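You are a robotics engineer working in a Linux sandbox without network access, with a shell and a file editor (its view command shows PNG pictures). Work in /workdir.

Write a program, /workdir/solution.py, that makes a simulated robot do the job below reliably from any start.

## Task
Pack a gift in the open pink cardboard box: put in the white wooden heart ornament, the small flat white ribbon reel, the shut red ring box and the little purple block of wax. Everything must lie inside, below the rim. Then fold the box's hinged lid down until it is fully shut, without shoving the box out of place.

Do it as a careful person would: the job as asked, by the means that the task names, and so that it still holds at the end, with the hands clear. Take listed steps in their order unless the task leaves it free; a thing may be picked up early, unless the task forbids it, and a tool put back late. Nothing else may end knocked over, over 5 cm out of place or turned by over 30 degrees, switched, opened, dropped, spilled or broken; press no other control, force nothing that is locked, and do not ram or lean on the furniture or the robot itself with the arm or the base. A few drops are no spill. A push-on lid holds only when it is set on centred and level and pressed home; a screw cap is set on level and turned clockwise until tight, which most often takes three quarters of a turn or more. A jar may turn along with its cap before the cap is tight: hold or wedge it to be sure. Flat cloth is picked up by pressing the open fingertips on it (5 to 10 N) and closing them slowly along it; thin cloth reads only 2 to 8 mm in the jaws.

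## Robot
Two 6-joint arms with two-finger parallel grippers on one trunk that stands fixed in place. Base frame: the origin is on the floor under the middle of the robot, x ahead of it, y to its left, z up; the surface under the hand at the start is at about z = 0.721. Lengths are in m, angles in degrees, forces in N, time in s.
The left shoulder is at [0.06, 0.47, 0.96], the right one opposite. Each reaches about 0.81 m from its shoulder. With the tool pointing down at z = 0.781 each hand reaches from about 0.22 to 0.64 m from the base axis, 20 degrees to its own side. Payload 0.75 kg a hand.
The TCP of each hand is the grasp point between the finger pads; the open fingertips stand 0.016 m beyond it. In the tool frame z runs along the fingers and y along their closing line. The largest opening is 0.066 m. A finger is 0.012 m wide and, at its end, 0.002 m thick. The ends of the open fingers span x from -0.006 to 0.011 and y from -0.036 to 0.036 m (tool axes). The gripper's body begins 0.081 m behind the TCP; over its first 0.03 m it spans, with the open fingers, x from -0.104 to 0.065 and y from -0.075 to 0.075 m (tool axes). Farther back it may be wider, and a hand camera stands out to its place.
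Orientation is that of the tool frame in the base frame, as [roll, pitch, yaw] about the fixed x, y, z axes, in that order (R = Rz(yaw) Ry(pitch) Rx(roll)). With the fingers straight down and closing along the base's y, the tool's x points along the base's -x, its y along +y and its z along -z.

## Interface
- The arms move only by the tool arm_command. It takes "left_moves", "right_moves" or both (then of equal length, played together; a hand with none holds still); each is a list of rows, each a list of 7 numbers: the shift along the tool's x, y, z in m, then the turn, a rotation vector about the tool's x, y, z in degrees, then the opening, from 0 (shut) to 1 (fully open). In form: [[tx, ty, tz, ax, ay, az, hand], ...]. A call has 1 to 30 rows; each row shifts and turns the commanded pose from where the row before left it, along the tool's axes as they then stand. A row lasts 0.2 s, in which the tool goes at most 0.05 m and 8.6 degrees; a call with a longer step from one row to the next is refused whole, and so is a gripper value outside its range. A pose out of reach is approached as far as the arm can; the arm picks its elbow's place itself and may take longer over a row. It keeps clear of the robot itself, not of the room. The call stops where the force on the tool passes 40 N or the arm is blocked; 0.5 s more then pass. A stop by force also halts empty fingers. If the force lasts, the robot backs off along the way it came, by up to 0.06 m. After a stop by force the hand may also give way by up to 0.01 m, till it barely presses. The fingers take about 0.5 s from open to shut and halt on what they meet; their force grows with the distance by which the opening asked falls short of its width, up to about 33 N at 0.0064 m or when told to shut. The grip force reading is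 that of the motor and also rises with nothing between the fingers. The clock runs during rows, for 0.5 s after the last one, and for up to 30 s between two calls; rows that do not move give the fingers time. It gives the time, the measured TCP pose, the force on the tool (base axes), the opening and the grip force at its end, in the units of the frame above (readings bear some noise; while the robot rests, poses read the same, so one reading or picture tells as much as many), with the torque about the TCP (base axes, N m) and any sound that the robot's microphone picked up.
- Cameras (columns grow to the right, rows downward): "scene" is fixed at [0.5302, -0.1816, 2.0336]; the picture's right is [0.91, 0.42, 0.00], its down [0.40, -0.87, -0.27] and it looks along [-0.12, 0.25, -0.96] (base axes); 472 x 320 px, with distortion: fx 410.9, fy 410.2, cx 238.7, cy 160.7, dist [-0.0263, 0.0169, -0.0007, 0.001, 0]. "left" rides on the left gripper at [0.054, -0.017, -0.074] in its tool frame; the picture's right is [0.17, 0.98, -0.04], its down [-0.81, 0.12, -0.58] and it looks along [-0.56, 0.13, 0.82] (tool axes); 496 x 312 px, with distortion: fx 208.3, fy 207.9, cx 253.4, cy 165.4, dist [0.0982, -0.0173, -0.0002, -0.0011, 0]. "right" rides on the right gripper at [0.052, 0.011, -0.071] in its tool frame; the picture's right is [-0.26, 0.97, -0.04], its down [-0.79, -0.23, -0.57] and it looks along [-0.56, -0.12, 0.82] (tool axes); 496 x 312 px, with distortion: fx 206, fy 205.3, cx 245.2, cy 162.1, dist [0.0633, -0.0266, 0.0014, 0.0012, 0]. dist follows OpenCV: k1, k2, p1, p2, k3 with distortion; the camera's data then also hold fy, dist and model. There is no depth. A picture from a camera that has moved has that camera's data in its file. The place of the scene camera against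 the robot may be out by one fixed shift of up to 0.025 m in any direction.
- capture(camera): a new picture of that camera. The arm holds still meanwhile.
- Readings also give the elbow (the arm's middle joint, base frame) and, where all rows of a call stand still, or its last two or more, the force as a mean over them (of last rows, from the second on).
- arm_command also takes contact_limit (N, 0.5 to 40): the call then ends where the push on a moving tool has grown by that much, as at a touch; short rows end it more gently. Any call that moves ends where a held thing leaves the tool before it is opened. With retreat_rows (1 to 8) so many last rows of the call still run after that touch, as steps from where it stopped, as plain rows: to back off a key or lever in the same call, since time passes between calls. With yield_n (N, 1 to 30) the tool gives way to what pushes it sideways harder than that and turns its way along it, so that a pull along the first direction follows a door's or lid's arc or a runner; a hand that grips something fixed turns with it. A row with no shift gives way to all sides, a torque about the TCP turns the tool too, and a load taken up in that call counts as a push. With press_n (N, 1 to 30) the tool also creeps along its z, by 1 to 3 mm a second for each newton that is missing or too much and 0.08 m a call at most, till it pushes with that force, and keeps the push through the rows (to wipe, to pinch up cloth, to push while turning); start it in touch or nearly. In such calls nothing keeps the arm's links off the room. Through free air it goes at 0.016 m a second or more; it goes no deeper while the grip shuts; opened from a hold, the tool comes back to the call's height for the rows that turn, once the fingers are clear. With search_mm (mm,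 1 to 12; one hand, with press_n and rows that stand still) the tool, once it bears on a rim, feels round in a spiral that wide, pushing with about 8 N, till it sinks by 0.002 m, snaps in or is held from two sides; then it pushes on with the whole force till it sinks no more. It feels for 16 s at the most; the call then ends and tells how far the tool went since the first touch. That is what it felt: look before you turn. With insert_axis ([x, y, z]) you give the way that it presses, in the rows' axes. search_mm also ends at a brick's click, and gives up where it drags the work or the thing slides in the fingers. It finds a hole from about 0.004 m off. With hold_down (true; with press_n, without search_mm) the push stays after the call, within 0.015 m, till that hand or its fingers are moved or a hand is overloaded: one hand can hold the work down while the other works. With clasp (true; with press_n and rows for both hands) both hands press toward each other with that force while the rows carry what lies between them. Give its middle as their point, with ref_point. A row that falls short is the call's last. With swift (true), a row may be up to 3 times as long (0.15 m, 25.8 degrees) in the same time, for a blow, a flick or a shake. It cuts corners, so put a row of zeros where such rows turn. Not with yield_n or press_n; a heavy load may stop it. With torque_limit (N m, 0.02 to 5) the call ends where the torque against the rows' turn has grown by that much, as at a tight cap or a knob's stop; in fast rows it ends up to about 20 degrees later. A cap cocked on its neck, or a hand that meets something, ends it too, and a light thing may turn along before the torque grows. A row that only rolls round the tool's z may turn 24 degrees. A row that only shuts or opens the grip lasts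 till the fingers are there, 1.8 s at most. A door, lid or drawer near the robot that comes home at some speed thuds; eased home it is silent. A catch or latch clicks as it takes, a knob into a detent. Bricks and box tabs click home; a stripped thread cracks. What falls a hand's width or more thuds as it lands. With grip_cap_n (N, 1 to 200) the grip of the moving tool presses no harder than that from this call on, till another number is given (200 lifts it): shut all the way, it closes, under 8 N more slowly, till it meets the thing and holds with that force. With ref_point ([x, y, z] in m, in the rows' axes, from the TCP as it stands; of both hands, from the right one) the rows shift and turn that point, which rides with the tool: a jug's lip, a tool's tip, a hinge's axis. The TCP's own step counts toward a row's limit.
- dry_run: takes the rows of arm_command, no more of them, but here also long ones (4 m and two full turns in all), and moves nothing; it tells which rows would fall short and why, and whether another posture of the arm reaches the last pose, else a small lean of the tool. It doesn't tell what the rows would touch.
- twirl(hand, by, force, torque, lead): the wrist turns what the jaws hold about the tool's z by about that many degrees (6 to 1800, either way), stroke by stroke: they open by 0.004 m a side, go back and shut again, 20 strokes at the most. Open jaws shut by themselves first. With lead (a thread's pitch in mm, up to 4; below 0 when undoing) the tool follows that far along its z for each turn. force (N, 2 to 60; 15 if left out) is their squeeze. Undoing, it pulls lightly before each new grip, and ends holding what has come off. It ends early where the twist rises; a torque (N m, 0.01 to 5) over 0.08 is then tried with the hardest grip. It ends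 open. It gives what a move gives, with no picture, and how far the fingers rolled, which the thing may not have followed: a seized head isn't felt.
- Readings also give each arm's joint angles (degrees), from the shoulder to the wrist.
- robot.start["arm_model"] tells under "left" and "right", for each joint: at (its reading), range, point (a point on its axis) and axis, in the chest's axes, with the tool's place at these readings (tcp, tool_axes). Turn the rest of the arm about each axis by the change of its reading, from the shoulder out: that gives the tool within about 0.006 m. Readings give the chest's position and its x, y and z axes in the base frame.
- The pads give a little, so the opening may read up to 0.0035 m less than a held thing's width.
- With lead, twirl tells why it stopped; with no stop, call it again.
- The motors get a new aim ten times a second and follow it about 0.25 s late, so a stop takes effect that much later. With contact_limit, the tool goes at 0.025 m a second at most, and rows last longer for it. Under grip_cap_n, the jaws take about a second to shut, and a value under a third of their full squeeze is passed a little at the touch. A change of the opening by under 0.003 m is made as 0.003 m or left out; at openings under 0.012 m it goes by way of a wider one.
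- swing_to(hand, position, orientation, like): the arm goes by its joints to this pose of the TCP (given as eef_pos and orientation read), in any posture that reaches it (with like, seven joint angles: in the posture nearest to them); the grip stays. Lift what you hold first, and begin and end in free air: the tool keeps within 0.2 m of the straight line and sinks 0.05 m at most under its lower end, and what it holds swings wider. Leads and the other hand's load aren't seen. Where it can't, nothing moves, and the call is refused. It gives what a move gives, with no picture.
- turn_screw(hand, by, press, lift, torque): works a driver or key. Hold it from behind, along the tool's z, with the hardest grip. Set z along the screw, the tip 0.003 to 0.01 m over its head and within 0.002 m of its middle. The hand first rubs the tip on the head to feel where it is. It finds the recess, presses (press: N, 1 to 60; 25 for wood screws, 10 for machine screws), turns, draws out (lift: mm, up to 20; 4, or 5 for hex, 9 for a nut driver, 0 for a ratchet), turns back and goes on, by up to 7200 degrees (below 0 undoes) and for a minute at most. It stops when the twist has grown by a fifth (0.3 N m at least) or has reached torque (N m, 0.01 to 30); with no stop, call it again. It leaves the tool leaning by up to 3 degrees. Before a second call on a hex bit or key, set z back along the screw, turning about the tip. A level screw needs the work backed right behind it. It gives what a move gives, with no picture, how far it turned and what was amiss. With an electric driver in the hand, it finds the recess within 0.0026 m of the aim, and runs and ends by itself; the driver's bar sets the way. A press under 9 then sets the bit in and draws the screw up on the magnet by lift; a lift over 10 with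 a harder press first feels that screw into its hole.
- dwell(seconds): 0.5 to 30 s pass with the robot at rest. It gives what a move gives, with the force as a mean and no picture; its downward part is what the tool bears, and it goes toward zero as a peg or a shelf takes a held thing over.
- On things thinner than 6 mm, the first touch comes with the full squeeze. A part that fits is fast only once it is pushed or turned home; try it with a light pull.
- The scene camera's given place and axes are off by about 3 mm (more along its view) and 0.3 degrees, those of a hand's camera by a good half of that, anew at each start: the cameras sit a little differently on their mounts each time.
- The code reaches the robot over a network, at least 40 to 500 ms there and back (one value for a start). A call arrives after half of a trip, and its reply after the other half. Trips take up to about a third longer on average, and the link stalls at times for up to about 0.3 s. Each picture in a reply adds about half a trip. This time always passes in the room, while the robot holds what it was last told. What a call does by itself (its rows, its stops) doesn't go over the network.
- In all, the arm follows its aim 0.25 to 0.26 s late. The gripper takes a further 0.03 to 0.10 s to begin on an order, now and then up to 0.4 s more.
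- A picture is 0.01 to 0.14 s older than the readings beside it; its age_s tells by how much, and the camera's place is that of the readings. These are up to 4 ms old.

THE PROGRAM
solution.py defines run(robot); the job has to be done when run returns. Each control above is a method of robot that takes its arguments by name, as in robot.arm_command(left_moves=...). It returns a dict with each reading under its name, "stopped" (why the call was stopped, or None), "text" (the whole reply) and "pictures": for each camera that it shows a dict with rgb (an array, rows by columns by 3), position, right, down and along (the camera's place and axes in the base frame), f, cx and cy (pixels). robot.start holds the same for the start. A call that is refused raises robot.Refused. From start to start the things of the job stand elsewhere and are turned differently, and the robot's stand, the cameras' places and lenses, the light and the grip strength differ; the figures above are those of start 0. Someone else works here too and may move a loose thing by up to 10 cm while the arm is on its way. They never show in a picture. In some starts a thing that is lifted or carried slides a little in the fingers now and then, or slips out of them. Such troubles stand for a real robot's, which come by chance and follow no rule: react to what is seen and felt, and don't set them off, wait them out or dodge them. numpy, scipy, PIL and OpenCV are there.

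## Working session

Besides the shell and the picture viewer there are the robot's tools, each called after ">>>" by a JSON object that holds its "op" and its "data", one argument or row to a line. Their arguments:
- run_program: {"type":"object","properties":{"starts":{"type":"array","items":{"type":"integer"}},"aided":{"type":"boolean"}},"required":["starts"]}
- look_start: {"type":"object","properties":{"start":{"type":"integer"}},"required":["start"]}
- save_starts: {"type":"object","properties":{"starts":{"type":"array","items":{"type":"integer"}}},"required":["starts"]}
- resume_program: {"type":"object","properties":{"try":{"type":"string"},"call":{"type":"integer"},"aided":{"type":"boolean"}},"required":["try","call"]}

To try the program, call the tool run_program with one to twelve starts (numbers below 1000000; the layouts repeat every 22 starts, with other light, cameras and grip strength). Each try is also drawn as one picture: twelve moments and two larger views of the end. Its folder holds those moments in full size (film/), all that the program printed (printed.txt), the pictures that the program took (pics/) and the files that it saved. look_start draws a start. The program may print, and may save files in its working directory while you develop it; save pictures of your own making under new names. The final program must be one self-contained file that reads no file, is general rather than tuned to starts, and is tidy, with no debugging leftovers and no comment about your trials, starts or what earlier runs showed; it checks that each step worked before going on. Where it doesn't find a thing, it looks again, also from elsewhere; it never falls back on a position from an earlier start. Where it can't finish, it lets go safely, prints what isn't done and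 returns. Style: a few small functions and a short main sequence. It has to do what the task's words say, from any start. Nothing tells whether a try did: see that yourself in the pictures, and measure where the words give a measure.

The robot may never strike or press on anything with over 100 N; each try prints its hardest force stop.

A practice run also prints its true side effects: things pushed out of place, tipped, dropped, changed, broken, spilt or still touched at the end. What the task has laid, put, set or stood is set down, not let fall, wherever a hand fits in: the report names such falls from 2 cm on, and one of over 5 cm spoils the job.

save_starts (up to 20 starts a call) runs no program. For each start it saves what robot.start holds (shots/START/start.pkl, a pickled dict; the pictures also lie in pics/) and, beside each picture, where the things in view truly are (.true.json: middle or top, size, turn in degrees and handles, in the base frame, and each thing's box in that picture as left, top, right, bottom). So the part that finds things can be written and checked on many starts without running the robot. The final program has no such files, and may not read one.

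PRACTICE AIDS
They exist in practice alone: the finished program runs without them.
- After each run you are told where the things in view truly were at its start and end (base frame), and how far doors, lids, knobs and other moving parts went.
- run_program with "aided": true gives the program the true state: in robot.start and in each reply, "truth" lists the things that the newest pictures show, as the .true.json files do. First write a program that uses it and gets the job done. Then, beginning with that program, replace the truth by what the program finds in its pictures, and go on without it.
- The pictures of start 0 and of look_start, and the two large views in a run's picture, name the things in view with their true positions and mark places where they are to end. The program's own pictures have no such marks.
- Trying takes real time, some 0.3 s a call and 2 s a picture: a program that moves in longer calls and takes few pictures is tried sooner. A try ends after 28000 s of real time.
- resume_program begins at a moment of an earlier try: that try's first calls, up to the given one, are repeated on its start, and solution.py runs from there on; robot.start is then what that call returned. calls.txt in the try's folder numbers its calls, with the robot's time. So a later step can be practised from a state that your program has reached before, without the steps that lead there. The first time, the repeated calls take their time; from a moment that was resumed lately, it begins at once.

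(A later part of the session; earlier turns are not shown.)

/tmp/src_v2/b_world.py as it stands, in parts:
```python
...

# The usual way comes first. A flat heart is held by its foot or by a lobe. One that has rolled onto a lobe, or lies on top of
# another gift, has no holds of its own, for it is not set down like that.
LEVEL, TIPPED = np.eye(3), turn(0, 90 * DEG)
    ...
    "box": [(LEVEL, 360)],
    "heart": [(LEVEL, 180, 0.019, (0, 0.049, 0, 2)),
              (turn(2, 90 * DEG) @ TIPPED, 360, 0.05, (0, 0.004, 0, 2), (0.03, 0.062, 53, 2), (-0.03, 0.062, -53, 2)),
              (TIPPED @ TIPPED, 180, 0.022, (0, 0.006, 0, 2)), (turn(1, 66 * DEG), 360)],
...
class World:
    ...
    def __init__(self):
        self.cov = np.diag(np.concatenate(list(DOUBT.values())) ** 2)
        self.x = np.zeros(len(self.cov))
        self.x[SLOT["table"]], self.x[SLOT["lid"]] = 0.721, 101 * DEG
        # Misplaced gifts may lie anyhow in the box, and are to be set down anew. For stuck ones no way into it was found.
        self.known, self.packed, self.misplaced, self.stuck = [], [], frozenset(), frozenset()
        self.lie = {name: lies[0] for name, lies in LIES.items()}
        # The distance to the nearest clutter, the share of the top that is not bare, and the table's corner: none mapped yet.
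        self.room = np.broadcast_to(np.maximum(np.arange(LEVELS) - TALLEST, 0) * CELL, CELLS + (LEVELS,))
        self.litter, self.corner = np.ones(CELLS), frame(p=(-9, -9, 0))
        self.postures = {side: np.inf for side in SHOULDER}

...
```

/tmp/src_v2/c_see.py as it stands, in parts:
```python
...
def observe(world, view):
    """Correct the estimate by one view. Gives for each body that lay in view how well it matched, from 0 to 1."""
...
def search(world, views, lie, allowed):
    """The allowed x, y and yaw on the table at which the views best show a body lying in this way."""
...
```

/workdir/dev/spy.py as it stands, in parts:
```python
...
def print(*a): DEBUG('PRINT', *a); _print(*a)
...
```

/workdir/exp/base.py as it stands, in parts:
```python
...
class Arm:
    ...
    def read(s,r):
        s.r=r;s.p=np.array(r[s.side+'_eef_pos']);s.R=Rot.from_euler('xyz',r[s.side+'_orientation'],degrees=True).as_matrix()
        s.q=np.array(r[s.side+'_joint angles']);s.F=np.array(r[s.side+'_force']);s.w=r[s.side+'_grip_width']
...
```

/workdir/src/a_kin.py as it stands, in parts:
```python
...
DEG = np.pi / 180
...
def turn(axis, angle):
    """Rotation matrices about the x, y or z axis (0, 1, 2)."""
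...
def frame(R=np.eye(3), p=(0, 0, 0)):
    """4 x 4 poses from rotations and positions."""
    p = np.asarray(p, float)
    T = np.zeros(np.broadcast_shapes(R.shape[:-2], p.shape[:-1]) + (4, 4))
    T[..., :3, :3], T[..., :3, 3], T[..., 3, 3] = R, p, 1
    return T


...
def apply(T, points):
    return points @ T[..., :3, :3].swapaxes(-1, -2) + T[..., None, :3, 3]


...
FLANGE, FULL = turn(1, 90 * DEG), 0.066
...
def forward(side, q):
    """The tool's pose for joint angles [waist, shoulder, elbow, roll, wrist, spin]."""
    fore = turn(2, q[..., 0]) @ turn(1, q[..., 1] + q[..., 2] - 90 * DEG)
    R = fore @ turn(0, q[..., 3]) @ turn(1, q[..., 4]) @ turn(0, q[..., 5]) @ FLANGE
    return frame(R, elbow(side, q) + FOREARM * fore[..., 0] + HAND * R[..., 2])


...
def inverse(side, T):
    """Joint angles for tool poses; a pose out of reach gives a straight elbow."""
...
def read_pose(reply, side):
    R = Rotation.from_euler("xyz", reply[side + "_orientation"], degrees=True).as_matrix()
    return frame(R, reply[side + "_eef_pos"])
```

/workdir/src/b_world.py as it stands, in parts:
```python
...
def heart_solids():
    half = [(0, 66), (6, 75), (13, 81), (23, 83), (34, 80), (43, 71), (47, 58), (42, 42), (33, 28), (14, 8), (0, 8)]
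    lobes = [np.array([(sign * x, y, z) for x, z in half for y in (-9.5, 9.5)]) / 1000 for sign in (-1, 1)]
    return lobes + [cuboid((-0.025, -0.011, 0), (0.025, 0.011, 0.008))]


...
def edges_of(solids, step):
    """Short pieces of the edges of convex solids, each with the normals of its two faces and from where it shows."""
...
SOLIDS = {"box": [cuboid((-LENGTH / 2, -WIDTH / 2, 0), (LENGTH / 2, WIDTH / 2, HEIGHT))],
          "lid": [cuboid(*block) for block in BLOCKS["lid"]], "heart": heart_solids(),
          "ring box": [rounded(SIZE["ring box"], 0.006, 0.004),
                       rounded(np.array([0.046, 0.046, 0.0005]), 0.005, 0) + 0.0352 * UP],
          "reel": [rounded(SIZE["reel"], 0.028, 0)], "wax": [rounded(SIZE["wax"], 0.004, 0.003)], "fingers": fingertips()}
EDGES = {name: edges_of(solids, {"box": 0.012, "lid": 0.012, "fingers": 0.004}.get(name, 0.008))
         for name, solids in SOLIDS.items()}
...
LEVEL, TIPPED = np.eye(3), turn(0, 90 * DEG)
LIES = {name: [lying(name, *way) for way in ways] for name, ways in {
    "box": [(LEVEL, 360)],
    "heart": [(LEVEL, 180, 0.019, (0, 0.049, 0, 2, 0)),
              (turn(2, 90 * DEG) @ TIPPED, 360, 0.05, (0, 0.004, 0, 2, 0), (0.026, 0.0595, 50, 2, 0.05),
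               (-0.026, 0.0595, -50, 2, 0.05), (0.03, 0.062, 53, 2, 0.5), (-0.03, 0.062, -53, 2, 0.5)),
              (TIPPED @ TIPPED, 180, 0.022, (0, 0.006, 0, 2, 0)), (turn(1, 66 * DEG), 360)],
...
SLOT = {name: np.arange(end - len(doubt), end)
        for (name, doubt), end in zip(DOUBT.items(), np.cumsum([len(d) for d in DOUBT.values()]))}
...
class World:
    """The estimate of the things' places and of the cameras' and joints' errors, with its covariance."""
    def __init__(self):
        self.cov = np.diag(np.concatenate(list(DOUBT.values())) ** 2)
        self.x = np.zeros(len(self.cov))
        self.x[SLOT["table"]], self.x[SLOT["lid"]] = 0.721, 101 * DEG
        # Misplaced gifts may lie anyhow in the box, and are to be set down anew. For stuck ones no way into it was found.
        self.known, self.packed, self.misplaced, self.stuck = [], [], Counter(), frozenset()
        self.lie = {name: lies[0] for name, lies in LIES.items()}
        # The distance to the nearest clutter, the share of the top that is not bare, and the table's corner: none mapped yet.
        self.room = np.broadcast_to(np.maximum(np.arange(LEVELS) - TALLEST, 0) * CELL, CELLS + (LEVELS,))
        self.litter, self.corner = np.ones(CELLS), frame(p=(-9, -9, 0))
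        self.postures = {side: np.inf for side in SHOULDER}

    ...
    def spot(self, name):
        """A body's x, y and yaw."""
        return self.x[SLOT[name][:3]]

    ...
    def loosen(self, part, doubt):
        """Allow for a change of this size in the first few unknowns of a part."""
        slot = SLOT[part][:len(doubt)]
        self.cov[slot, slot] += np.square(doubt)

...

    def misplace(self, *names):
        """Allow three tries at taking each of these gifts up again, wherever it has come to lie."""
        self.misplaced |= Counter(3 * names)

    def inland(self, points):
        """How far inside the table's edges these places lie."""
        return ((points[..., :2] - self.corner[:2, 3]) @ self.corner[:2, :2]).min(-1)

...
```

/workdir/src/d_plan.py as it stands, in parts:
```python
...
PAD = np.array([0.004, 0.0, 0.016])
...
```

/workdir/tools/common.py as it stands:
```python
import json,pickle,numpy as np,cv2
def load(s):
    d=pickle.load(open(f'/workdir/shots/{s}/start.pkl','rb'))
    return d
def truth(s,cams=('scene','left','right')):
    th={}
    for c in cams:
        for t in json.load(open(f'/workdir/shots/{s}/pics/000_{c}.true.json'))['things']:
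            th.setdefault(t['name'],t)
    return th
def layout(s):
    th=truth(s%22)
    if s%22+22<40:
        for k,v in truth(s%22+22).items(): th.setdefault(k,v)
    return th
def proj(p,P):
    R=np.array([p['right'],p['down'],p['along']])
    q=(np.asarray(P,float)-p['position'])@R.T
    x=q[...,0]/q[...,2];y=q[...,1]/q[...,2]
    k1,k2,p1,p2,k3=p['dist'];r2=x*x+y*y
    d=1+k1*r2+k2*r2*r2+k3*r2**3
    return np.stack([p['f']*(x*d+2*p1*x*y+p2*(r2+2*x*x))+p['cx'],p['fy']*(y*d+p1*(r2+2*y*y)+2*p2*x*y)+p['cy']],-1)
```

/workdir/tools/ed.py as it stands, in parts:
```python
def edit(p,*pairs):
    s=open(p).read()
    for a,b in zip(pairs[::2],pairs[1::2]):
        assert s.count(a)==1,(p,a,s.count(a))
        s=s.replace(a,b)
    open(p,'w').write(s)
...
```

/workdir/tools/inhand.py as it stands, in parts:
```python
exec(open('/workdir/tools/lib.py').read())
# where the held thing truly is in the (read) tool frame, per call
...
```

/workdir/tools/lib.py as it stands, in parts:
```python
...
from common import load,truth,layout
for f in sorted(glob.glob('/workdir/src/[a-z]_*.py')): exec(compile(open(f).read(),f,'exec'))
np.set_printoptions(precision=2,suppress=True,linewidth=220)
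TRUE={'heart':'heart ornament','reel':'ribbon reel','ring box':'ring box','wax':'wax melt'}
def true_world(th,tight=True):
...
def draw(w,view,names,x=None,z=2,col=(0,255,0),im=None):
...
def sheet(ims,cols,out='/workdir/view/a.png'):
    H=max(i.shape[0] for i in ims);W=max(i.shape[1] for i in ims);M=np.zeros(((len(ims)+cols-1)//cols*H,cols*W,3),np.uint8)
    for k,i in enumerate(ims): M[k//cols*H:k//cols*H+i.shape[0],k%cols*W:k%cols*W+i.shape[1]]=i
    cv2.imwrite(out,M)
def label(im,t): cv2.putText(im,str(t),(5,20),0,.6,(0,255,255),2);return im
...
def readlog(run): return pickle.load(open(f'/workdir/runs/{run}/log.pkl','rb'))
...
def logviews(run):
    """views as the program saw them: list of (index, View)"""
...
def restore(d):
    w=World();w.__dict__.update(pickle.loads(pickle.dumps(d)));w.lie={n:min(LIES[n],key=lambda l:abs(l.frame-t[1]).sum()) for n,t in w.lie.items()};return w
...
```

```bash
cd /workdir; cp /tmp/final_v2.py solution.py; grep -v "see \|lower\|guess" runs/038_start334/notes.txt | cut -c1-150 | head -120
```

```text
[1] TRUE hear 465 29 733 116 102; box 448 370 763 -81 0; ribb 402 36 723 15 0; ring 338 92 726 -55 0; wax  246 199 723 41 0; lid 105
[15] locate wax [0.23 0.19 0.73] [1.6, 1.0]
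[15] locate ring box [0.33 0.09 0.73] [3.0, 1.9]
[15] route 0.00259 0.0102 0.0102
[17] route 0.0102 0.0102 0.00742
[19] route 0.0126 0.0126 0.0126
[21] route 0.0126 0.0126 0.0102
[23] route 0.0102 0.0102 0.00259
[24] route 0.00259 0.00259 0.00259
[26] route 0.00355 0.0493 0.0493
[28] route 0.0493 0.0493 0.00601
[30] route 0.00601 0.0202 0.0202
[32] lid is at 105
[32] locate wax [0.25 0.19 0.74] [8.1, 3.1]
[32] locate ring box [0.34 0.09 0.6 ] [21.5, 12.4]
[32] locate reel [ 0.4   0.03 -0.01] [10.4, 2.6]
[32] locate heart [0.47 0.02 0.47] [0.3, 16.7, 0.7, 0.4, 11.4]
[32] plan heart left 0.251 0.0497 10
[32] route 6.98e-06 6.98e-06 9.07e-11
[33] route 9.11e-11 0.00204 0.00204
[44] TRUE hear 469 29 739 115 112
[45] TRUE hear 471 30 742 115 117
[45] PRINT Trouble: the fingers do not get down to the heart
[46] TRUE hear 464 28 733 116 102
[46] route 0.00206 0.00206 8.98e-11
[49] locate wax [0.25 0.19 0.76] [1.4, 1.1]
[49] locate ring box [0.34 0.09 0.71] [3.1, 2.0]
[49] route 8.71e-11 1.98e-06 1.98e-06
[51] route 2.22e-06 0.000147 6.53e-07
[53] route 6.5e-07 6.5e-07 1.52e-07
[55] route 1.73e-07 4.55e-05 6.52e-07
[57] route 5.64e-07 2.33e-06 8.98e-11
[58] route 8.92e-11 5.42e-06 5.42e-06
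[60] route 4e-06 6.99e-05 4.9e-05
[62] route 4.43e-05 0.000256 0.000144
[64] route 0.000183 0.000242 4.26e-05
[66] lid is at 105
[66] locate wax [0.25 0.19 0.72] [11.7, 2.2]
[66] locate ring box [0.34 0.09 0.59] [19.8, 5.6]
[66] locate reel [ 0.41  0.03 -0.19] [9.8, 2.1]
[66] locate heart [0.47 0.02 0.46] [0.2, 9.8, 0.2, 0.3, 6.6]
[66] plan heart left 0.293 0.0478 10
[66] route 2.35e-05 2.35e-05 8.94e-11
[67] route 8.93e-11 0.00152 0.00152
[78] TRUE hear 465 28 735 115 105
[79] TRUE hear 464 28 733 115 103
[79] PRINT Trouble: the fingers do not get down to the heart
[80] TRUE hear 459 29 733 117 102; ribb 398 36 723 16 0
[80] route 0.00145 0.00145 8.96e-11
[83] locate wax [0.25 0.19 0.72] [1.5, 1.0]
[83] locate ring box [0.34 0.09 0.71] [3.0, 2.0]
[83] route 8.82e-11 2.12e-06 2.12e-06
[85] route 9.58e-06 7.39e-05 7.39e-05
[87] route 7.41e-05 8.28e-05 1.04e-06
[89] route 1.16e-06 1.16e-06 3.55e-07
[91] route 3.02e-07 3.02e-07 8.96e-11
[92] route 8.87e-11 0.000267 0.000267
[94] route 0.000239 0.000239 4.78e-06
[96] route 4.06e-06 0.0012 0.0012
[98] route 0.0012 0.0012 9.82e-05
[100] lid is at 105
[100] locate wax [0.25 0.2  0.69] [6.3, 1.8]
[100] locate ring box [0.34 0.09 0.61] [20.8, 7.6]
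[100] locate reel [0.4  0.03 0.2 ] [10.0, 0.4]
[100] locate heart [0.46 0.03 0.45] [0.3, 11.3, 0.3, 0.1, 8.5]
[100] plan heart left 0.309 0.0476 10
[100] route 0.000227 0.000227 9.03e-11
[101] route 8.85e-11 0.00128 0.00128
[109] TRUE hear 461 29 735 117 105
[111] PRINT Trouble: the fingers do not get down to the heart
[112] TRUE hear 458 31 733 118 102
[112] route 0.00191 0.00191 8.95e-11
[115] locate wax [0.25 0.2  0.69] [1.5, 1.0]
[115] locate ring box [0.34 0.09 0.66] [3.0, 1.9]
[115] route 8.76e-11 6.05e-07 6.05e-07
[117] route 6.47e-07 7.47e-07 4.32e-08
[119] route 3.14e-08 8.45e-06 8.45e-06
[121] route 9.29e-06 0.000479 0.000479
[123] route 0.000474 0.000474 8.95e-11
[124] route 9.05e-11 5.67e-06 5.67e-06
[126] route 7.01e-06 2.64e-05 2.64e-05
[128] route 3.63e-05 0.00013 0.00013
[130] route 0.00013 0.00475 0.00475
[132] lid is at 105
[132] locate wax [0.25 0.19 0.71] [11.7, 1.2]
[132] locate ring box [0.35 0.09 0.59] [19.2, 6.4]
[132] locate reel [0.4  0.03 0.16] [7.7, 2.5]
[132] locate heart [0.46 0.03 0.51] [0.6, 8.8, 0.6, 2.7, 9.3]
[132] plan heart left 0.248 0.0473 10
[132] route 0.0069 0.0069 8.99e-11
[133] route 8.63e-11 0.00109 0.00109
[139] strayed? heart [-2.25 -2.5  -5.35] 3.06 1.72
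[143] TRUE ribb 396 36 723 17 0
[145] at grip [ 2.66 -0.56  2.47]
[146] TRUE hear 476 20 726 155 92
[146] grip heart 0 20.9
[147] TRUE hear 497 15 726 151 92
[147] PRINT Trouble: the fingers missed the heart
[148] route 0.000985 0.000985 8.95e-11
[150] locate wax [0.25 0.19 0.74] [1.5, 1.1]
[150] locate ring box [0.35 0.09 0.65] [3.0, 2.0]
[150] route 9.13e-11 4e-05 4e-05
[152] route 0.00021 0.00021 1.33e-06
[154] route 1.33e-06 1.33e-06 4.82e-08
[156] route 4.16e-08 2.35e-07 2.35e-07
[158] route 2.01e-07 2.01e-07 8.95e-11
[159] route 9.22e-11 5.5e-07 7.56e-08
[161] route 8.7e-08 7.65e-05 2.68e-05
[163] route 2.68e-05 3.48e-05 9.34e-06
[165] route 9.34e-06 0.000242 0.000109
[168] lid is at 105
[168] locate wax [0.25 0.2  0.72] [12.8, 6.2]
[168] locate ring box [0.34 0.09 0.63] [27.6, 12.0]
[168] locate reel [ 0.4   0.03 -0.29] [11.6, 1.6]
[168] locate heart [0.5  0.01 1.09] [0.0, 17.1, 0.0, 0.1, 9.5]
[168] plan heart left 0.251 0.0476 10
[168] route 0.000222 0.000222 9.17e-11
[170] route 8.92e-11 0.00234 0.00234
[180] TRUE hear 498 13 726 151 92
[181] TRUE hear 500 12 726 150 92
```

```bash
cd /workdir && grep -v "lower\|guess\|route\|locate wax\|locate ring\|locate reel\|lid is at" runs/038_start334/notes.txt | awk -F'[][]' '$2>=168' | grep -v "see " | cut -c1-170 | head -70; grep "see " runs/038_start334/notes.txt | awk -F'[][]' '($2>=33 && $2<=40) || ($2>=170 && $2<=178)' | cut -c1-120; sed -n 40,80p tools/lib.py | cut -c1-200
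```

```text
[168] locate heart [0.5  0.01 1.09] [0.0, 17.1, 0.0, 0.1, 9.5]
[168] plan heart left 0.251 0.0476 10
[180] TRUE hear 498 13 726 151 92
[181] TRUE hear 500 12 726 150 92
[182] PRINT Trouble: the fingers do not get down to the heart
[204] locate heart [0.5  0.01 1.05] [0.0, 20.2, 0.2, 0.3, 7.3]
[204] plan heart left 0.174 0.23 20
[216] TRUE hear 500 10 726 150 91
[217] TRUE hear 499 7 726 149 91
[217] at grip [-0.92 -1.24 -0.04]
[218] TRUE hear 502 -19 726 139 91
[218] grip heart 0 21.9
[219] PRINT Trouble: the fingers missed the heart
[239] locate heart [ 0.51 -0.02  0.88] [0.5, 12.2, 0.0, 0.2, 2.7]
[239] plan heart left 0.309 0.171 30
[250] TRUE hear 502 -22 726 138 91
[250] at grip [0.5  0.67 0.04]
[251] TRUE hear 498 -48 726 143 91
[251] grip heart 0 21
[252] PRINT Trouble: the fingers missed the heart
[272] locate heart [ 0.5  -0.05  0.94] [0.5, 15.0, 0.4, 0.7, 8.9]
[272] plan heart left 0.382 0.168 30
[283] TRUE hear 496 -50 726 143 91
[283] at grip [-0.35  1.38 -0.92]
[284] TRUE hear 494 -56 726 137 92
[284] grip heart 0.0491 24.3
[285] ROBOT stopped in row 5 (left hand): the held thing left the tool; the commanded pose is now the measured one []
[285] TRUE hear 491 -62 726 142 91
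[285] PRINT Trouble: the heart slipped out of the fingers
[307] locate heart [ 0.5  -0.07  0.92] [0.5, 14.1, 0.5, 0.2, 6.7]
[307] plan heart left 0.464 0.165 30
[320] TRUE hear 488 -65 725 141 90
[321] at grip [-1.01  0.32 -2.87]
[322] ROBOT stopped in row 3 (left hand): the held thing left the tool; the commanded pose is now the measured one []
[322] TRUE hear 482 -89 725 131 90
[322] PRINT Trouble: stopped in row 3 (left hand): the held thing left the tool; the commanded pose is now the measured one
[345] locate heart [ 0.49 -0.09  0.69] [0.2, 12.9, 0.1, 0.4, 6.6]
[345] plan heart right 0.388 0.467 20
[357] at grip [-0.43 -0.28 -0.99]
[358] grip heart 0.0489 27.2
[359] ROBOT stopped in row 7 (right hand): the held thing left the tool; the commanded pose is now the measured one []
[359] TRUE hear 480 -91 725 132 90
[359] PRINT Trouble: the heart slipped out of the fingers
[381] locate heart [ 0.48 -0.09  0.75] [0.3, 19.7, 0.4, 0.8, 5.1]
[381] plan heart left 0.642 0.27 40
[390] TRUE hear 478 -93 725 130 90
[390] at grip [ 0.31 -0.13  0.55]
[391] ROBOT None ['heard: thud']
[391] TRUE hear 629 -263 6 56 91
[391] grip heart 0 20.2
[392] PRINT Trouble: the fingers missed the heart
[414] locate heart [ 0.78 -0.35  2.43] [1.7, 1.5, 1.3, 1.2, 1.2]
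[432] locate heart [0.41 0.01 0.81] [-0.7, -1.1, 0.1, -0.0, 1.9]
[432] locate heart None [-9.8, 0.0, -7.8, -7.0, 0.0]
[432] plan reel left 0.143 0.0389 10
[445] at grip [-1.87  1.31 -0.4 ]
[446] grip reel 0.0543 13.1
[447] TRUE ribb 402 34 848 18 1
[449] TRUE ribb 511 354 853 -3 2
[452] TRUE ribb 512 354 847 -3 2
[453] TRUE ribb 512 353 738 -3 1
[454] TRUE ribb 510 353 733 -3 1
[455] TRUE ribb 513 352 727 -3 1
[455] at place [ 0.32 -1.12  1.21] 0.0533
[459] plan ring box left 0.116 0.0279 0
[467] at grip [ 0.56 -1.3   0.59]
[468] grip ring box 0.0471 21.8
[469] TRUE ring 337 89 845 -56 1
[471] TRUE ring 433 371 873 -36 1
[472] strayed? box [ 2.33 -1.26  0.78] 3.55 1.94
[36] see l ring:0.71 reel:0.68 hear:0.68 lid 105.0
[39] see l ring:0.69 hear:0.45 lid 105.0
[173] see l reel:0.91 hear:0.80 fing:0.70 lid 105.0
[176] see l reel:0.82 hear:0.70 fing:0.72 lid 105.0
        for i,tag,p in es:
            v=View(p,white,c,mount,log[i-1][2][c+'_grip_width']);v.tag=tag;v.move=log[i-2][2];out.append(v)
    return s,out
def readlog(run): return pickle.load(open(f'/workdir/runs/{run}/log.pkl','rb'))
def moves(run):
    log=readlog(run);aim={s:read_pose(log[0][2],s) for s in SHOULDER}
    for i,(name,kw,r) in enumerate(log):
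        if name=='swing_to': aim[kw['hand']]=frame(Rotation.from_euler('xyz',kw['orientation'],degrees=True).as_matrix(),kw['position'])
        if name!='arm_command': continue
        side='left' if 'left_moves' in kw else 'right';A=[aim[side]]
        for row in kw[side+'_moves']: A.append(A[-1]@frame(Rotation.from_rotvec(row[3:6],degrees=True).as_matrix(),row[:3]))
        aim[side]=read_pose(r,side) if r['stopped'] else A[-1]
        yield i,side,np.array(A),r
def logviews(run):
    """views as the program saw them: list of (index, View)"""
    log=readlog(run);st=log[0][2];wh={};out=[];last=st
    for i,(name,kw,r) in enumerate(log):
        if name!='capture': last=r
        if name!='capture': continue
        c=kw['camera'];p=r['pictures'][c];W=wh.setdefault(c,[])
        W.append(white_point(p['rgb']) if len(W)<4 else np.median(W[:4],0))
        mount=np.linalg.inv(read_pose(st,c))@camera_pose(st['pictures'][c]) if c!='scene' else None
        v=View(p,W[-1],c,mount,last[c+'_grip_width'] if c!='scene' else 0);v.i=i;v.width=last.get(c+'_grip_width');out.append(v)
        for k in SHOULDER if c=='scene' else ():
            cs,rs=arm_spheres(k,inverse(k,read_pose(last,k)),hand_spheres(k,last[k+'_grip_width']))
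            for a,b in zip(apply(np.linalg.inv(v.fitted),cs),rs): v.blank(cuboid(a-b,a+b),v.open,7)
    return out
def run_truth(run):
    s=int(run.split('start')[1]);return true_world(layout(s))
def err(w,tw,n):
    e=w.x[SLOT[n]]-tw.x[SLOT[n]];per={'box':2*np.pi,'heart':np.pi,'reel':1e-9}.get(n,np.pi/2)
    return f'{e[0]*1e3:4.1f} {e[1]*1e3:4.1f} {((e[2]+per/2)%per-per/2)/DEG:4.1f}'

def DEBUG(*a): pass
def restore(d):
    w=World();w.__dict__.update(pickle.loads(pickle.dumps(d)));w.lie={n:min(LIES[n],key=lambda l:abs(l.frame-t[1]).sum()) for n,t in w.lie.items()};return w
def world_at(run,i,first=None):
    """the program's world after view i, with the clutter mapped from the views first..i; and these views"""
    seen={s[0]:s for s in pickle.load(open(f'/workdir/runs/{run}/seen.pkl','rb'))}
    w=restore(seen[max(k for k in seen if k<=i)][2]);vs=[]
    if first is not None:
```

```bash
cd /workdir && export OMP_NUM_THREADS=1; for r in 020_start3 021_start14 023_start82; do echo == $r; grep -E "plan heart|grip heart|PRINT|TRUE.*hear" runs/$r/notes.txt | cut -c1-70 | head -24 | tr '\n' '|'; echo; done; grep -l "grip heart 0.0[45]" runs/0*/notes.txt; cat > /tmp/foot.py <<'E'
l=LIES['heart'][1];LIES['heart'][1]=l._replace(holds=l.holds[:2],risks=l.risks[:2])
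E
python3 /tmp/t61.py 1 /tmp/foot.py | sed 's/np.int64//g'
```

```text
== 020_start3
[1] TRUE hear 482 -278 754 -170 180; box 566 26 760 -140 0; ribb 284 -|[31] plan heart right 1.99 0.175 20|[42] TRUE hear 482 -276 754 -173 180|[43] PRINT Trouble: the fingers do not get down to the heart|[64] plan heart right 0.909 0.162 20|[77] TRUE hear 482 -276 754 -174 177|[77] grip heart 0.0212 25.5|[78] TRUE hear 476 -275 862 -172 176|[80] TRUE hear 443 -186 876 164 179|[83] TRUE hear 444 -181 869 164 179|[84] TRUE hear 441 -183 754 164 179|[86] TRUE hear 442 -181 754 164 177|[87] TRUE hear 441 -183 754 164 180|[90] plan heart right 0.121 0.235 30|[100] grip heart 0.0211 24.9|[101] TRUE hear 537 -225 752 -27 66|[101] PRINT Trouble: the heart slipped out of the fingers|[122] plan heart right 0.141 0.329 40|[131] TRUE hear 536 -226 752 -29 66|[131] grip heart 0.0171 25.3|[132] TRUE hear 535 -224 876 -28 66|[134] TRUE hear 325 -144 879 96 6|[135] TRUE hear 563 -40 912 -156 1|[138] TRUE hear 569 -37 912 -156 1|
== 021_start14
[1] TRUE hear 403 -208 763 -142 0; box 445 147 770 -163 0; ribb 335 -5|[31] PRINT Trouble: the lid does not stand open|[51] plan heart right 0.661 0.294 30|[61] grip heart 0.017 33|[62] TRUE hear 576 -126 741 -9 105|[62] PRINT Trouble: the heart slipped out of the fingers|[63] TRUE hear 576 -127 732 -9 91|[84] PRINT Trouble: the lid does not stand open|[190] PRINT Trouble: not packed: heart|[210] plan heart right 0.176 0.508 30|[223] grip heart 0.049 32.3|[224] TRUE hear 573 -130 850 -11 91|[226] TRUE hear 358 -146 867 30 91|[229] TRUE hear 358 -138 859 29 91|[230] TRUE hear 358 -137 857 29 91|[231] TRUE hear 323 -86 745 29 91|[232] TRUE hear 322 -82 738 30 91|[233] TRUE hear 322 -82 732 30 91|[234] TRUE hear 323 -80 732 29 91|[237] plan heart left 0.138 0.545 10|[251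] grip heart 0.049 33|[252] TRUE hear 326 -80 857 30 91|[254] TRUE hear 428 192 904 162 96|[255] TRUE hear 422 225 870 -150 91|
== 023_start82
[1] TRUE hear 639 -250 758 -106 0; box 531 68 765 -44 0; ribb 617 -102|[32] plan heart right 0.503 0.271 20|[43] TRUE hear 641 -250 760 -105 10|[43] grip heart 0.0172 22.6|[44] TRUE hear 624 -139 738 97 92|[44] PRINT Trouble: the heart slipped out of the fingers|[45] TRUE hear 625 -139 738 97 94|[83] plan heart right 0.436 0.588 20|[96] TRUE hear 642 -156 734 124 88; ribb 619 -103 724 -141 0|[96] grip heart 0 16.2|[97] PRINT Trouble: the fingers missed the heart|[118] plan heart right 0.194 0.417 30|[125] TRUE hear 641 -157 738 124 78|[126] TRUE hear 641 -159 741 124 72|[127] TRUE hear 641 -160 742 124 69|[128] TRUE hear 649 -154 742 123 69; ribb 625 -95 724 -137 0|[129] TRUE hear 650 -152 742 123 69; ribb 625 -93 724 -137 0|[130] TRUE hear 644 -156 751 122 52|[130] PRINT Trouble: the fingers do not get down to the heart|[131] TRUE hear 593 -161 727 62 91|[204] PRINT Trouble: the wax does not get down to its place|[280] PRINT Trouble: not packed: heart, reel|[308] PRINT Trouble: not packed: heart, reel|[343] TRUE hear 591 -164 727 64 91; ribb 617 -99 819 -135 5|
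runs/021_start14/notes.txt
runs/025_start82/notes.txt
runs/027_start82/notes.txt
runs/038_start334/notes.txt
['1', '/tmp/foot.py'] [(12), (2), (8), (11), (9), (11), (2), (12), (12), (11), (10), (8), (12), (11), (12), (12), (5), (11), (12), (12), (12), (12)] 0.8295454545454546
1:0.61/22 1:0.73/13 1:0.74/40 1:0.74/14 1:0.68/2 1:0.73/49 1:0.76/69 1:0.74/38 1:0.77/23 1:0.58/5 2:0.66/81 2:0.66/24 2:0.71/156 2:0.62/50 3:0.39/4 4:0.52/6 4:0.67/95 4:0.68/108 5:0.55/4 6:0.74/66 6:0.68/15 6:0.73/58 6:0.71/54 6:0.68/39 6:0.78/115 6:0.82/173 6:0.66/37 6:0.70/51 6:0.71/111 9:0.64/55 10:0.19/128 10:0.22/93 11:0.63/55 11:0.67/45 11:0.68/58 11:0.67/36 13:0.36/2 16:0.65/115 16:0.66/64 16:0.68/46 16:0.68/107 16:0.72/54 16:0.68/144 16:0.72/167 17:0.35/3
```

```bash
cd /workdir && export OMP_NUM_THREADS=1; for r in 025_start82 027_start82; do echo == $r; grep -E "plan heart|grip heart|PRINT|TRUE.*hear" runs/$r/notes.txt | cut -c1-60 | head -14 | tr '\n' '|'; echo; done; cat > /tmp/t72.py <<'E'
exec(open('/workdir/tools/lib.py').read())
import matplotlib; 
E
python3 -c "import matplotlib" 2>&1 | tail -1; cat > /tmp/t72.py <<'E'
exec(open('/workdir/tools/lib.py').read())
run=sys.argv[1];log=readlog(run);seen={s[0]:s for s in pickle.load(open(f'/workdir/runs/{run}/seen.pkl','rb'))}
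ims=[]
for i in map(int,sys.argv[2:]):
    name,kw,r=log[i];side='left' if 'left_moves' in kw else 'right'
    w=restore(seen[max(k for k in seen if k<=i)][2])
    t=[t for t in r['truth'] if t['name']=='heart ornament'][0]
    if i==int(sys.argv[2]): print(t)
    T=forward(side,inverse(side,read_pose(r,side))+w.x[SLOT[side]])
    est=w.spot('heart').copy();tr=np.r_[t['centre'][:2],(t['yaw']-90)*DEG]
    if np.cos(tr[2]-est[2])<0: tr[2]+=np.pi
    print(i,side,'est-true',((est-tr)*[1e3,1e3,1/DEG]).round(1),'scale',np.exp(w.x[SLOT['heart'][3]]).round(3),'tip z',((apply(T,PAD[None])[0,2]-w.table)*1e3).round(1),r[side+'_grip_width'])
    H=frame(turn(2,tr[2]),np.r_[tr[:2],w.table])@LIES['heart'][1].frame
    im=np.full((330,360,3),255,np.uint8);px=lambda p:np.int32(np.c_[180+p[:,0]*2700,300-p[:,2]*2700])
    for s in SOLIDS['heart']: cv2.polylines(im,[cv2.convexHull(px(s))],True,(0,0,0))
    for s in SOLIDS['fingers']:
        s=s-np.sign(s[:,1:2])*np.array([0,(FULL-r[side+'_grip_width'])/2,0])
        P=np.vstack([np.linspace(a,b,60) for a,b in zip(s[:4],s[4:])]);P=apply(T,P);low=P[P[:,2]<max(w.table+0.0205,P[:,2].min()+0.004)]
        cv2.polylines(im,[cv2.convexHull(px(apply(np.linalg.inv(H),low)))],True,(0,0,255),2)
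    cv2.putText(im,str(i),(5,20),0,.6,(255,0,0),2);ims.append(im)
sheet(ims,4)
E
python3 /tmp/t72.py 038_start334 145 181 217 250 283 284 358 390
```

```text
== 025_start82
[1] TRUE hear 625 -139 738 97 94; box 531 68 765 -44 0; ribb|[50] plan heart right 0.193 0.317 40|[57] TRUE hear 627 -139 742 99 107|[58] TRUE hear 630 -139 746 99 114|[59] TRUE hear 630 -134 753 96 137; ribb 607 -103 724 -144 0|[62] TRUE hear 623 -135 754 96 138; ribb 589 -112 724 -153 0|[62] grip heart 0.0394 23.1|[63] TRUE hear 616 -135 750 96 129|[63] PRINT Trouble: the fingers missed the heart|[64] TRUE hear 608 -144 738 98 98; ribb 584 -118 724 -152 0|[101] plan heart right 0.177 0.304 40|[108] TRUE hear 610 -143 741 100 109|[109] TRUE hear 609 -144 740 99 105|[110] TRUE hear 603 -148 741 105 110; ribb 575 -120 724 -152|
== 027_start82
[1] TRUE hear 625 -139 738 97 94; box 531 68 765 -44 0; ribb|[150] PRINT Trouble: not packed: heart, reel|[188] plan heart right 0.521 0.827 30|[194] PRINT Trouble: the heart is not where it was|[234] plan heart right 0.514 0.772 30|[244] TRUE hear 625 -139 738 99 85|[245] TRUE hear 627 -138 738 99 85; ribb 619 -100 724 -140 0|[247] TRUE hear 646 -145 735 111 88; ribb 627 -93 724 -139 0|[247] grip heart 0 16.7|[248] PRINT Trouble: the fingers missed the heart|[268] plan heart right 0.186 0.895 30|[280] TRUE hear 647 -144 738 111 81|[280] grip heart 0.0503 22.9|[281] TRUE hear 644 -143 866 115 81|
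ModuleNotFoundError: No module named 'matplotlib'
{'name': 'heart ornament', 'centre': [0.457, 0.031, 0.734], 'size': [0.094, 0.022, 0.083], 'yaw': 117.0, 'tilt': 103, 'foot_top_z': [0.714, 0.754]}
145 left est-true [ 7.  -1.5  5.6] scale 1.002 tip z 20.5 0.0655
181 left est-true [-0.2  2.2  0.4] scale 1.005 tip z 17.4 0.0658
217 left est-true [4.3 4.1 1.6] scale 1.006 tip z 7.9 0.066
250 left est-true [3.7 0.8 1.5] scale 1.006 tip z 8.8 0.066
283 left est-true [ 4.8 -0.1  0.5] scale 1.004 tip z 7.8 0.066
284 left est-true [6.8 5.9 6.5] scale 1.004 tip z 6.2 0.0491
358 right est-true [ 1.4 -7.3 -0.2] scale 1.006 tip z 6.9 0.0489
390 left est-true [ 4.8 -0.4  2.4] scale 1.004 tip z 10.1 0.0658
```

View /workdir/view/a.png

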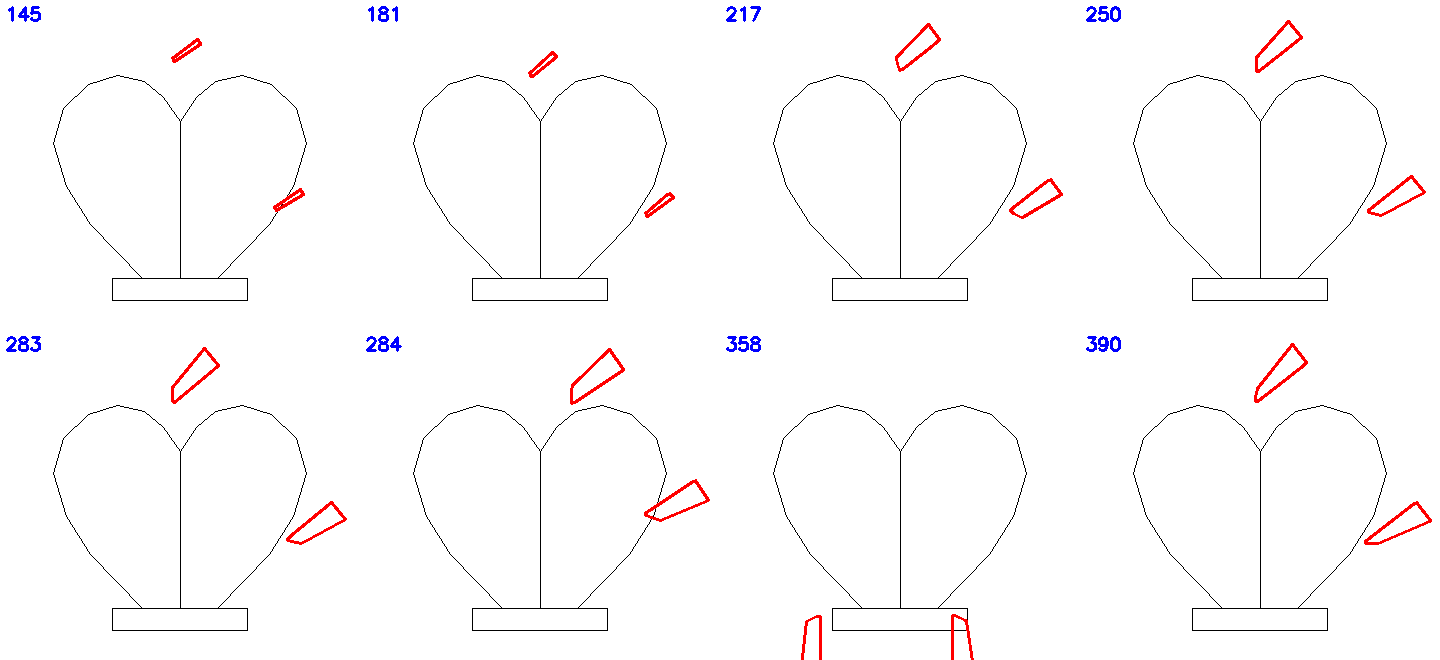

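```bash
cd /workdir && export OMP_NUM_THREADS=1; cat > /tmp/t73.py <<'E'
exec(open('/workdir/tools/lib.py').read())
run=sys.argv[1];log=readlog(run);ims=[]
for i in map(int,sys.argv[2:]):
    name,kw,r=log[i];side=kw.get('camera') or ('left' if 'left_moves' in kw else 'right')
    ims.append(label(cv2.resize(r['pictures'][side]['rgb'][:,:,::-1].copy(),(372,234),interpolation=cv2.INTER_AREA),i))
    if name!='capture': print(i,r[side+'_eef_pos'],r[side+'_orientation'],r[side+'_grip_width'],r[side+'_force'])
sheet(ims,4)
E
python3 /tmp/t73.py 038_start334 353 357 358 359;  awk -F'[][]' '($2>=346 && $2<=359)' runs/038_start334/notes.txt | grep -v route | cut -c1-120
```

```text
[348] see r reel:0.86 hear:0.79 fing:0.67 lid 105.0
[351] see r reel:0.74 hear:0.55 fing:0.75 lid 105.0
[357] at grip [-0.43 -0.28 -0.99]
[358] grip heart 0.0489 27.2
[359] ROBOT stopped in row 7 (right hand): the held thing left the tool; the commanded pose is now the measured one []
[359] TRUE hear 480 -91 725 132 90
[359] PRINT Trouble: the heart slipped out of the fingersTraceback (most recent call last):
  File "/tmp/t73.py", line 5, in <module>
    ims.append(label(cv2.resize(r['pictures'][side]['rgb'][:,:,::-1].copy(),(372,234),interpolation=cv2.INTER_AREA),i))
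                                ~~~~~~~~~~~~~^^^^^^
KeyError: 'right'
```

View /workdir/view/a.png

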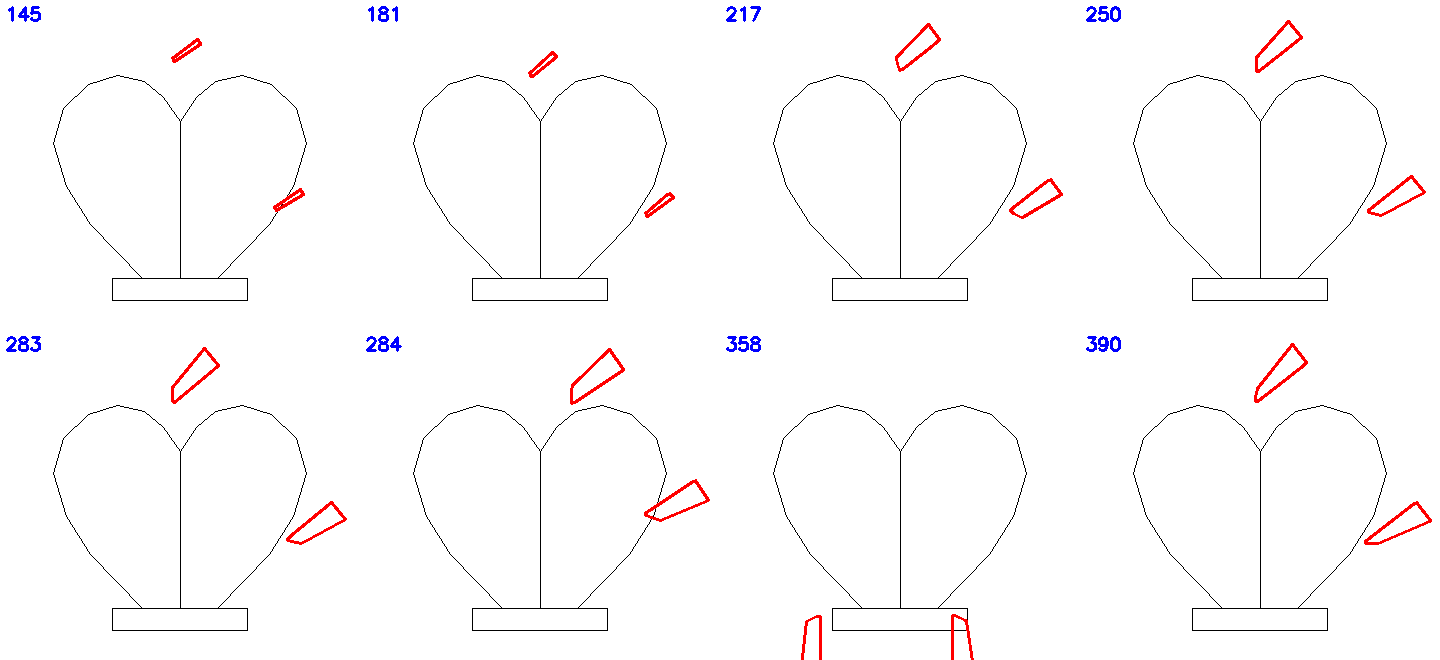

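```bash
cd /workdir && export OMP_NUM_THREADS=1; head -2 runs/038_start334/calls.txt; python3 - <<'E'
exec(open('/workdir/tools/lib.py').read())
log=readlog('038_start334')
for i in range(349,360):
    n,kw,r=log[i]
    if n!='capture': print(i,r['t'],r['right_eef_pos'],r['right_orientation'],r['right_grip_width'],r['right_force'])
seen={s[0]:s for s in pickle.load(open('runs/038_start334/seen.pkl','rb'))}
vs={v.i:v for v in logviews('038_start334') if v.i in (348,351)}
sheet([label(draw(restore(seen[i][2]),vs[i],['heart','fingers'],z=1.5),i) for i in (348,351)],2)
E
grep -n -E "^(40[3-9]|35[3-9]) " runs/038_start334/calls.txt | head -14
```

```text
1 2.2 s arm_command
2 3.8 s arm_command
349 1225.8 [0.4532, -0.1195, 0.7743] [177.7, 19.9, -142.6] 0.066 [4.4, 3.3, 3.8]
352 1228.4 [0.452, -0.1225, 0.7571] [177.2, 19.2, -142.5] 0.066 [-0.8, 0.1, 5.2]
353 1230.1 [0.4532, -0.1251, 0.7562] [176.9, 19.1, -142.6] 0.066 [10.3, 11.2, -6.0]
354 1231.7 [0.4537, -0.1252, 0.7564] [177.2, 19.4, -142.2] 0.066 [3.9, 2.4, -6.1]
355 1233.9 [0.4524, -0.1255, 0.7397] [177.1, 19.3, -142.4] 0.066 [-6.6, -5.5, 6.1]
356 1235.2 [0.4533, -0.1253, 0.7384] [177.3, 19.6, -142.4] 0.066 [-9.9, -9.4, 6.7]
357 1236.6 [0.4543, -0.1244, 0.7383] [177.8, 19.5, -142.3] 0.066 [-13.0, -10.6, 4.8]
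358 1238.4 [0.4535, -0.1235, 0.7382] [177.8, 19.5, -142.3] 0.0489 [-10.1, -9.0, 5.5]
359 1240.8 [0.4553, -0.1225, 0.7971] [177.5, 19.4, -143.3] 0.0 [1.3, -0.9, 0.1]
353:353 1050.3 s arm_command
354:354 1050.3 s capture
355:355 1054.4 s arm_command
356:356 1054.5 s capture
357:357 1059.5 s arm_command
358:358 1059.5 s capture
359:359 1063.1 s arm_command
403:403 1225.9 s capture
404:404 1226.2 s capture
405:405 1228.4 s arm_command
406:406 1230.1 s arm_command
407:407 1231.7 s arm_command
408:408 1233.9 s arm_command
409:409 1235.2 s arm_command
```

View /workdir/view/a.png

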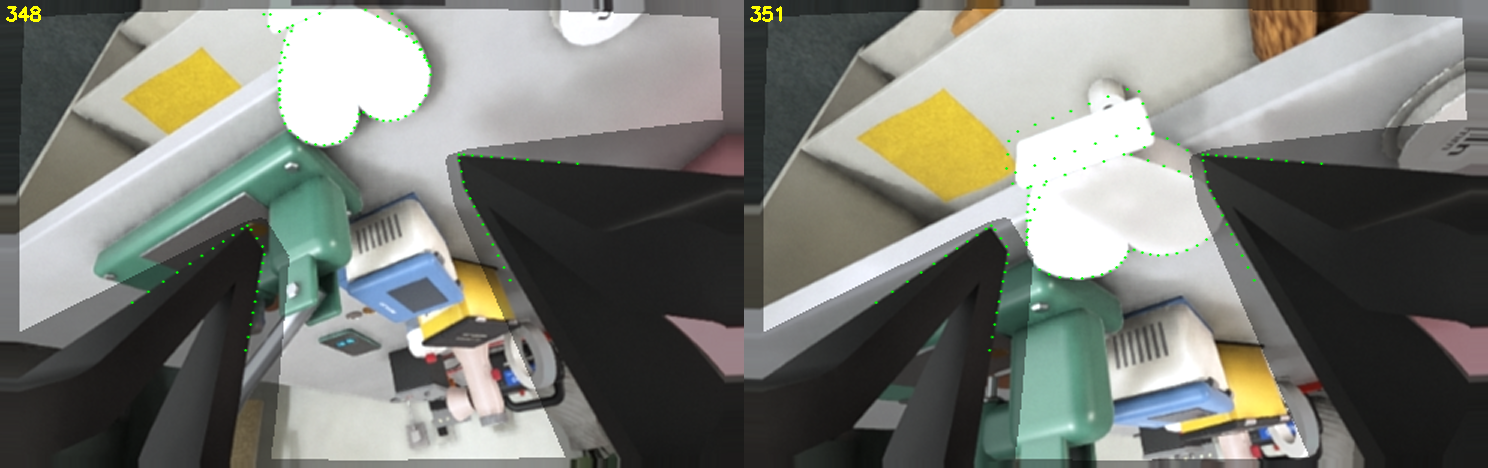

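```bash
cd /workdir && export OMP_NUM_THREADS=1; cp /tmp/src_v2/b_world.py /tmp/src_v2/d_plan.py src/; python3 - <<'E'
exec(open('tools/ed.py').read())
edit(B, "self.known, self.packed, self.misplaced, self.stuck = [], [], frozenset(), frozenset()", "self.known, self.packed, self.misplaced, self.stuck = [], [], Counter(), frozenset()",
"""    def inland(self, points):""",
"""    def misplace(self, *names):
        \"\"\"Allow three tries at taking each of these gifts up again, wherever it has come to lie.\"\"\"
        self.misplaced |= Counter(3 * names)

    def inland(self, points):""",
"""# The usual way comes first. A flat heart is held by its foot or by a lobe. One that has rolled onto a lobe, or lies on top of
# another gift, has no holds of its own, for it is not set down like that.""",
"""# The usual way comes first. A flat heart is held by its foot, which alone has parallel sides. One that has rolled onto a lobe,
# or lies on top of another gift, has no holds of its own, for it is not set down like that.""",
"""    "heart": [(LEVEL, 180, 0.019, (0, 0.049, 0, 2)),
              (turn(2, 90 * DEG) @ TIPPED, 360, 0.05, (0, 0.004, 0, 2), (0.03, 0.062, 53, 2), (-0.03, 0.062, -53, 2)),""",
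"""    "heart": [(LEVEL, 180, 0.019, (0, 0.049, 0, 2)), (turn(2, 90 * DEG) @ turn(0, 91.4 * DEG), 360, 0.05, (0, 0.004, 0, 2)),""",
"for y in (-9.5, 9.5)", "for y in (-9, 9)")
E
sed -n '/^def observe/,/^def /p' src/c_see.py; cat > /tmp/t74.py <<'E'
import sys
src=open('/workdir/tools/lib.py').read()
exec(src.replace('/workdir/src/',sys.argv[1]))
def restore(d):
    w=World();w.__dict__.update(pickle.loads(pickle.dumps(d)));w.lie={n:min(LIES[n],key=lambda l:abs(l.frame-t[1]).sum()) for n,t in w.lie.items()};return w
ims=[]
for run,pairs in (('038_start334',[(173,176),(348,351)]),('021_start14',None)):
    seen={s[0]:s for s in pickle.load(open(f'runs/{run}/seen.pkl','rb'))}
    if pairs is None: pairs=[tuple(sorted(k for k in seen if k<g)[-2:]) for g in (61,223,251)]
    vs={v.i:v for v in logviews(run) if v.i in sum(pairs,())}
    for a,b in pairs:
        w=restore(seen[a][1]);m=observe(w,vs[a]);w.loosen('heart',[.001,.001,DEG]);m2=observe(w,vs[b])
        print(run,a,b,round(m.get('heart',0),2),round(m2.get('heart',0),2),(w.spot('heart')*[1e3,1e3,1/DEG]).round(1))
        ims.append(label(draw(w,vs[b],['heart'],z=1)[:230,90:420],b))
sheet(ims,5)
E
python3 /tmp/t74.py /tmp/src_v2/; python3 /tmp/t74.py /workdir/src/
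```

```text
def observe(world, view):
    """Correct the estimate by one view. Gives for each body that lay in view how well it matched, from 0 to 1."""
    if view.mount is not None:
        world.drift(view.camera, view.q)
    names = [name for name in world.known + ["fingers"] * view.wide if visible(world, view, name, world.x)[2].sum() > 20]
    matches = {}
    while names:
        x, cov, match = refine(world, view, names, align(world, view, names))
        matches.update(match)
        poor = [name for name in match if match[name] < MATCH[name]]
        if not poor:
            world.x, world.cov = x, cov
            break
        names.remove(min(poor, key=match.get))
    view.fitted = view.pose(world.x)
    return matches


def trial_frames(world, lie, spots):
038_start334 173 176 0.8 0.7 [499.8  14.2  60.4]
038_start334 348 351 0.79 0.56 [482.4 -96.3  41.8]
021_start14 55 58 0.77 0.86 [ 400.9 -214.1   36.7]
021_start14 213 216 0 0.55 [ 575.7 -131.8  262. ]
021_start14 241 244 0.67 0.67 [321.7 -82.2 -61.3]
038_start334 173 176 0.75 0.74 [499.4  13.5  59.5]
038_start334 348 351 0.78 0.5 [486.  -93.1  40.5]
021_start14 55 58 0.73 0.68 [ 401.8 -212.9   36.6]
021_start14 213 216 0 0.54 [ 577.9 -132.3  264.2]
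021_start14 241 244 0.65 0.61 [321.4 -81.  -61.8]
```

```bash
cd /workdir && export OMP_NUM_THREADS=1; ls -d runs/0*/seen.pkl | cut -d/ -f2 | cut -d_ -f1 | uniq -c | tr '\n' ' '; cat > /tmp/t75.py <<'E'
exec(open('/workdir/tools/lib.py').read())
import re
TH=[17,18,19,20];base=heart_solids();models=[]
for t in TH:
    S=[s*(1,t/18,1) for s in base[:2]]+base[2:];models.append((S,edges_of(S,0.008)))
res=[]
for d in sorted(glob.glob('/workdir/runs/02[1-9]_*/seen.pkl'))[int(sys.argv[1])::2][:14]:
    run=d.split('/')[-2];g=re.search(r'\[(\d+)\] grip heart 0.01',open(d[:-8]+'notes.txt').read())
    if not g: continue
    seen={s[0]:s for s in pickle.load(open(d,'rb'))};ks=sorted(k for k in seen if k<int(g[1]));a,b=ks[-2:]
    vs={v.i:v for v in logviews(run) if v.i in (a,b)};row=[]
    for SOLIDS['heart'],EDGES['heart'] in models:
        w=restore(seen[a][1]);w.loosen('heart',[0,0,0,0.01]);w.loosen('table',[0.0007]);m=observe(w,vs[a]);w.loosen('heart',[.001,.001,DEG]);m2=observe(w,vs[b]);row.append((m.get('heart',0),m2.get('heart',0)))
    res.append(row)
print(len(res),np.mean(res,0).T)
E
timeout 550 python3 /tmp/t75.py 0 & timeout 550 python3 /tmp/t75.py 1; wait
```

```text
      1 010       8 011       4 014       4 015       6 016       6 017       6 018       6 019       1 020       6 021       6 022       6 023       1 025       1 026       1 027       6 028       6 029       1 038 12 [[0.68 0.72 0.72 0.72]
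 [0.67 0.7  0.7  0.67]]
13 [[0.73 0.72 0.77 0.76]
 [0.71 0.69 0.72 0.66]]
```

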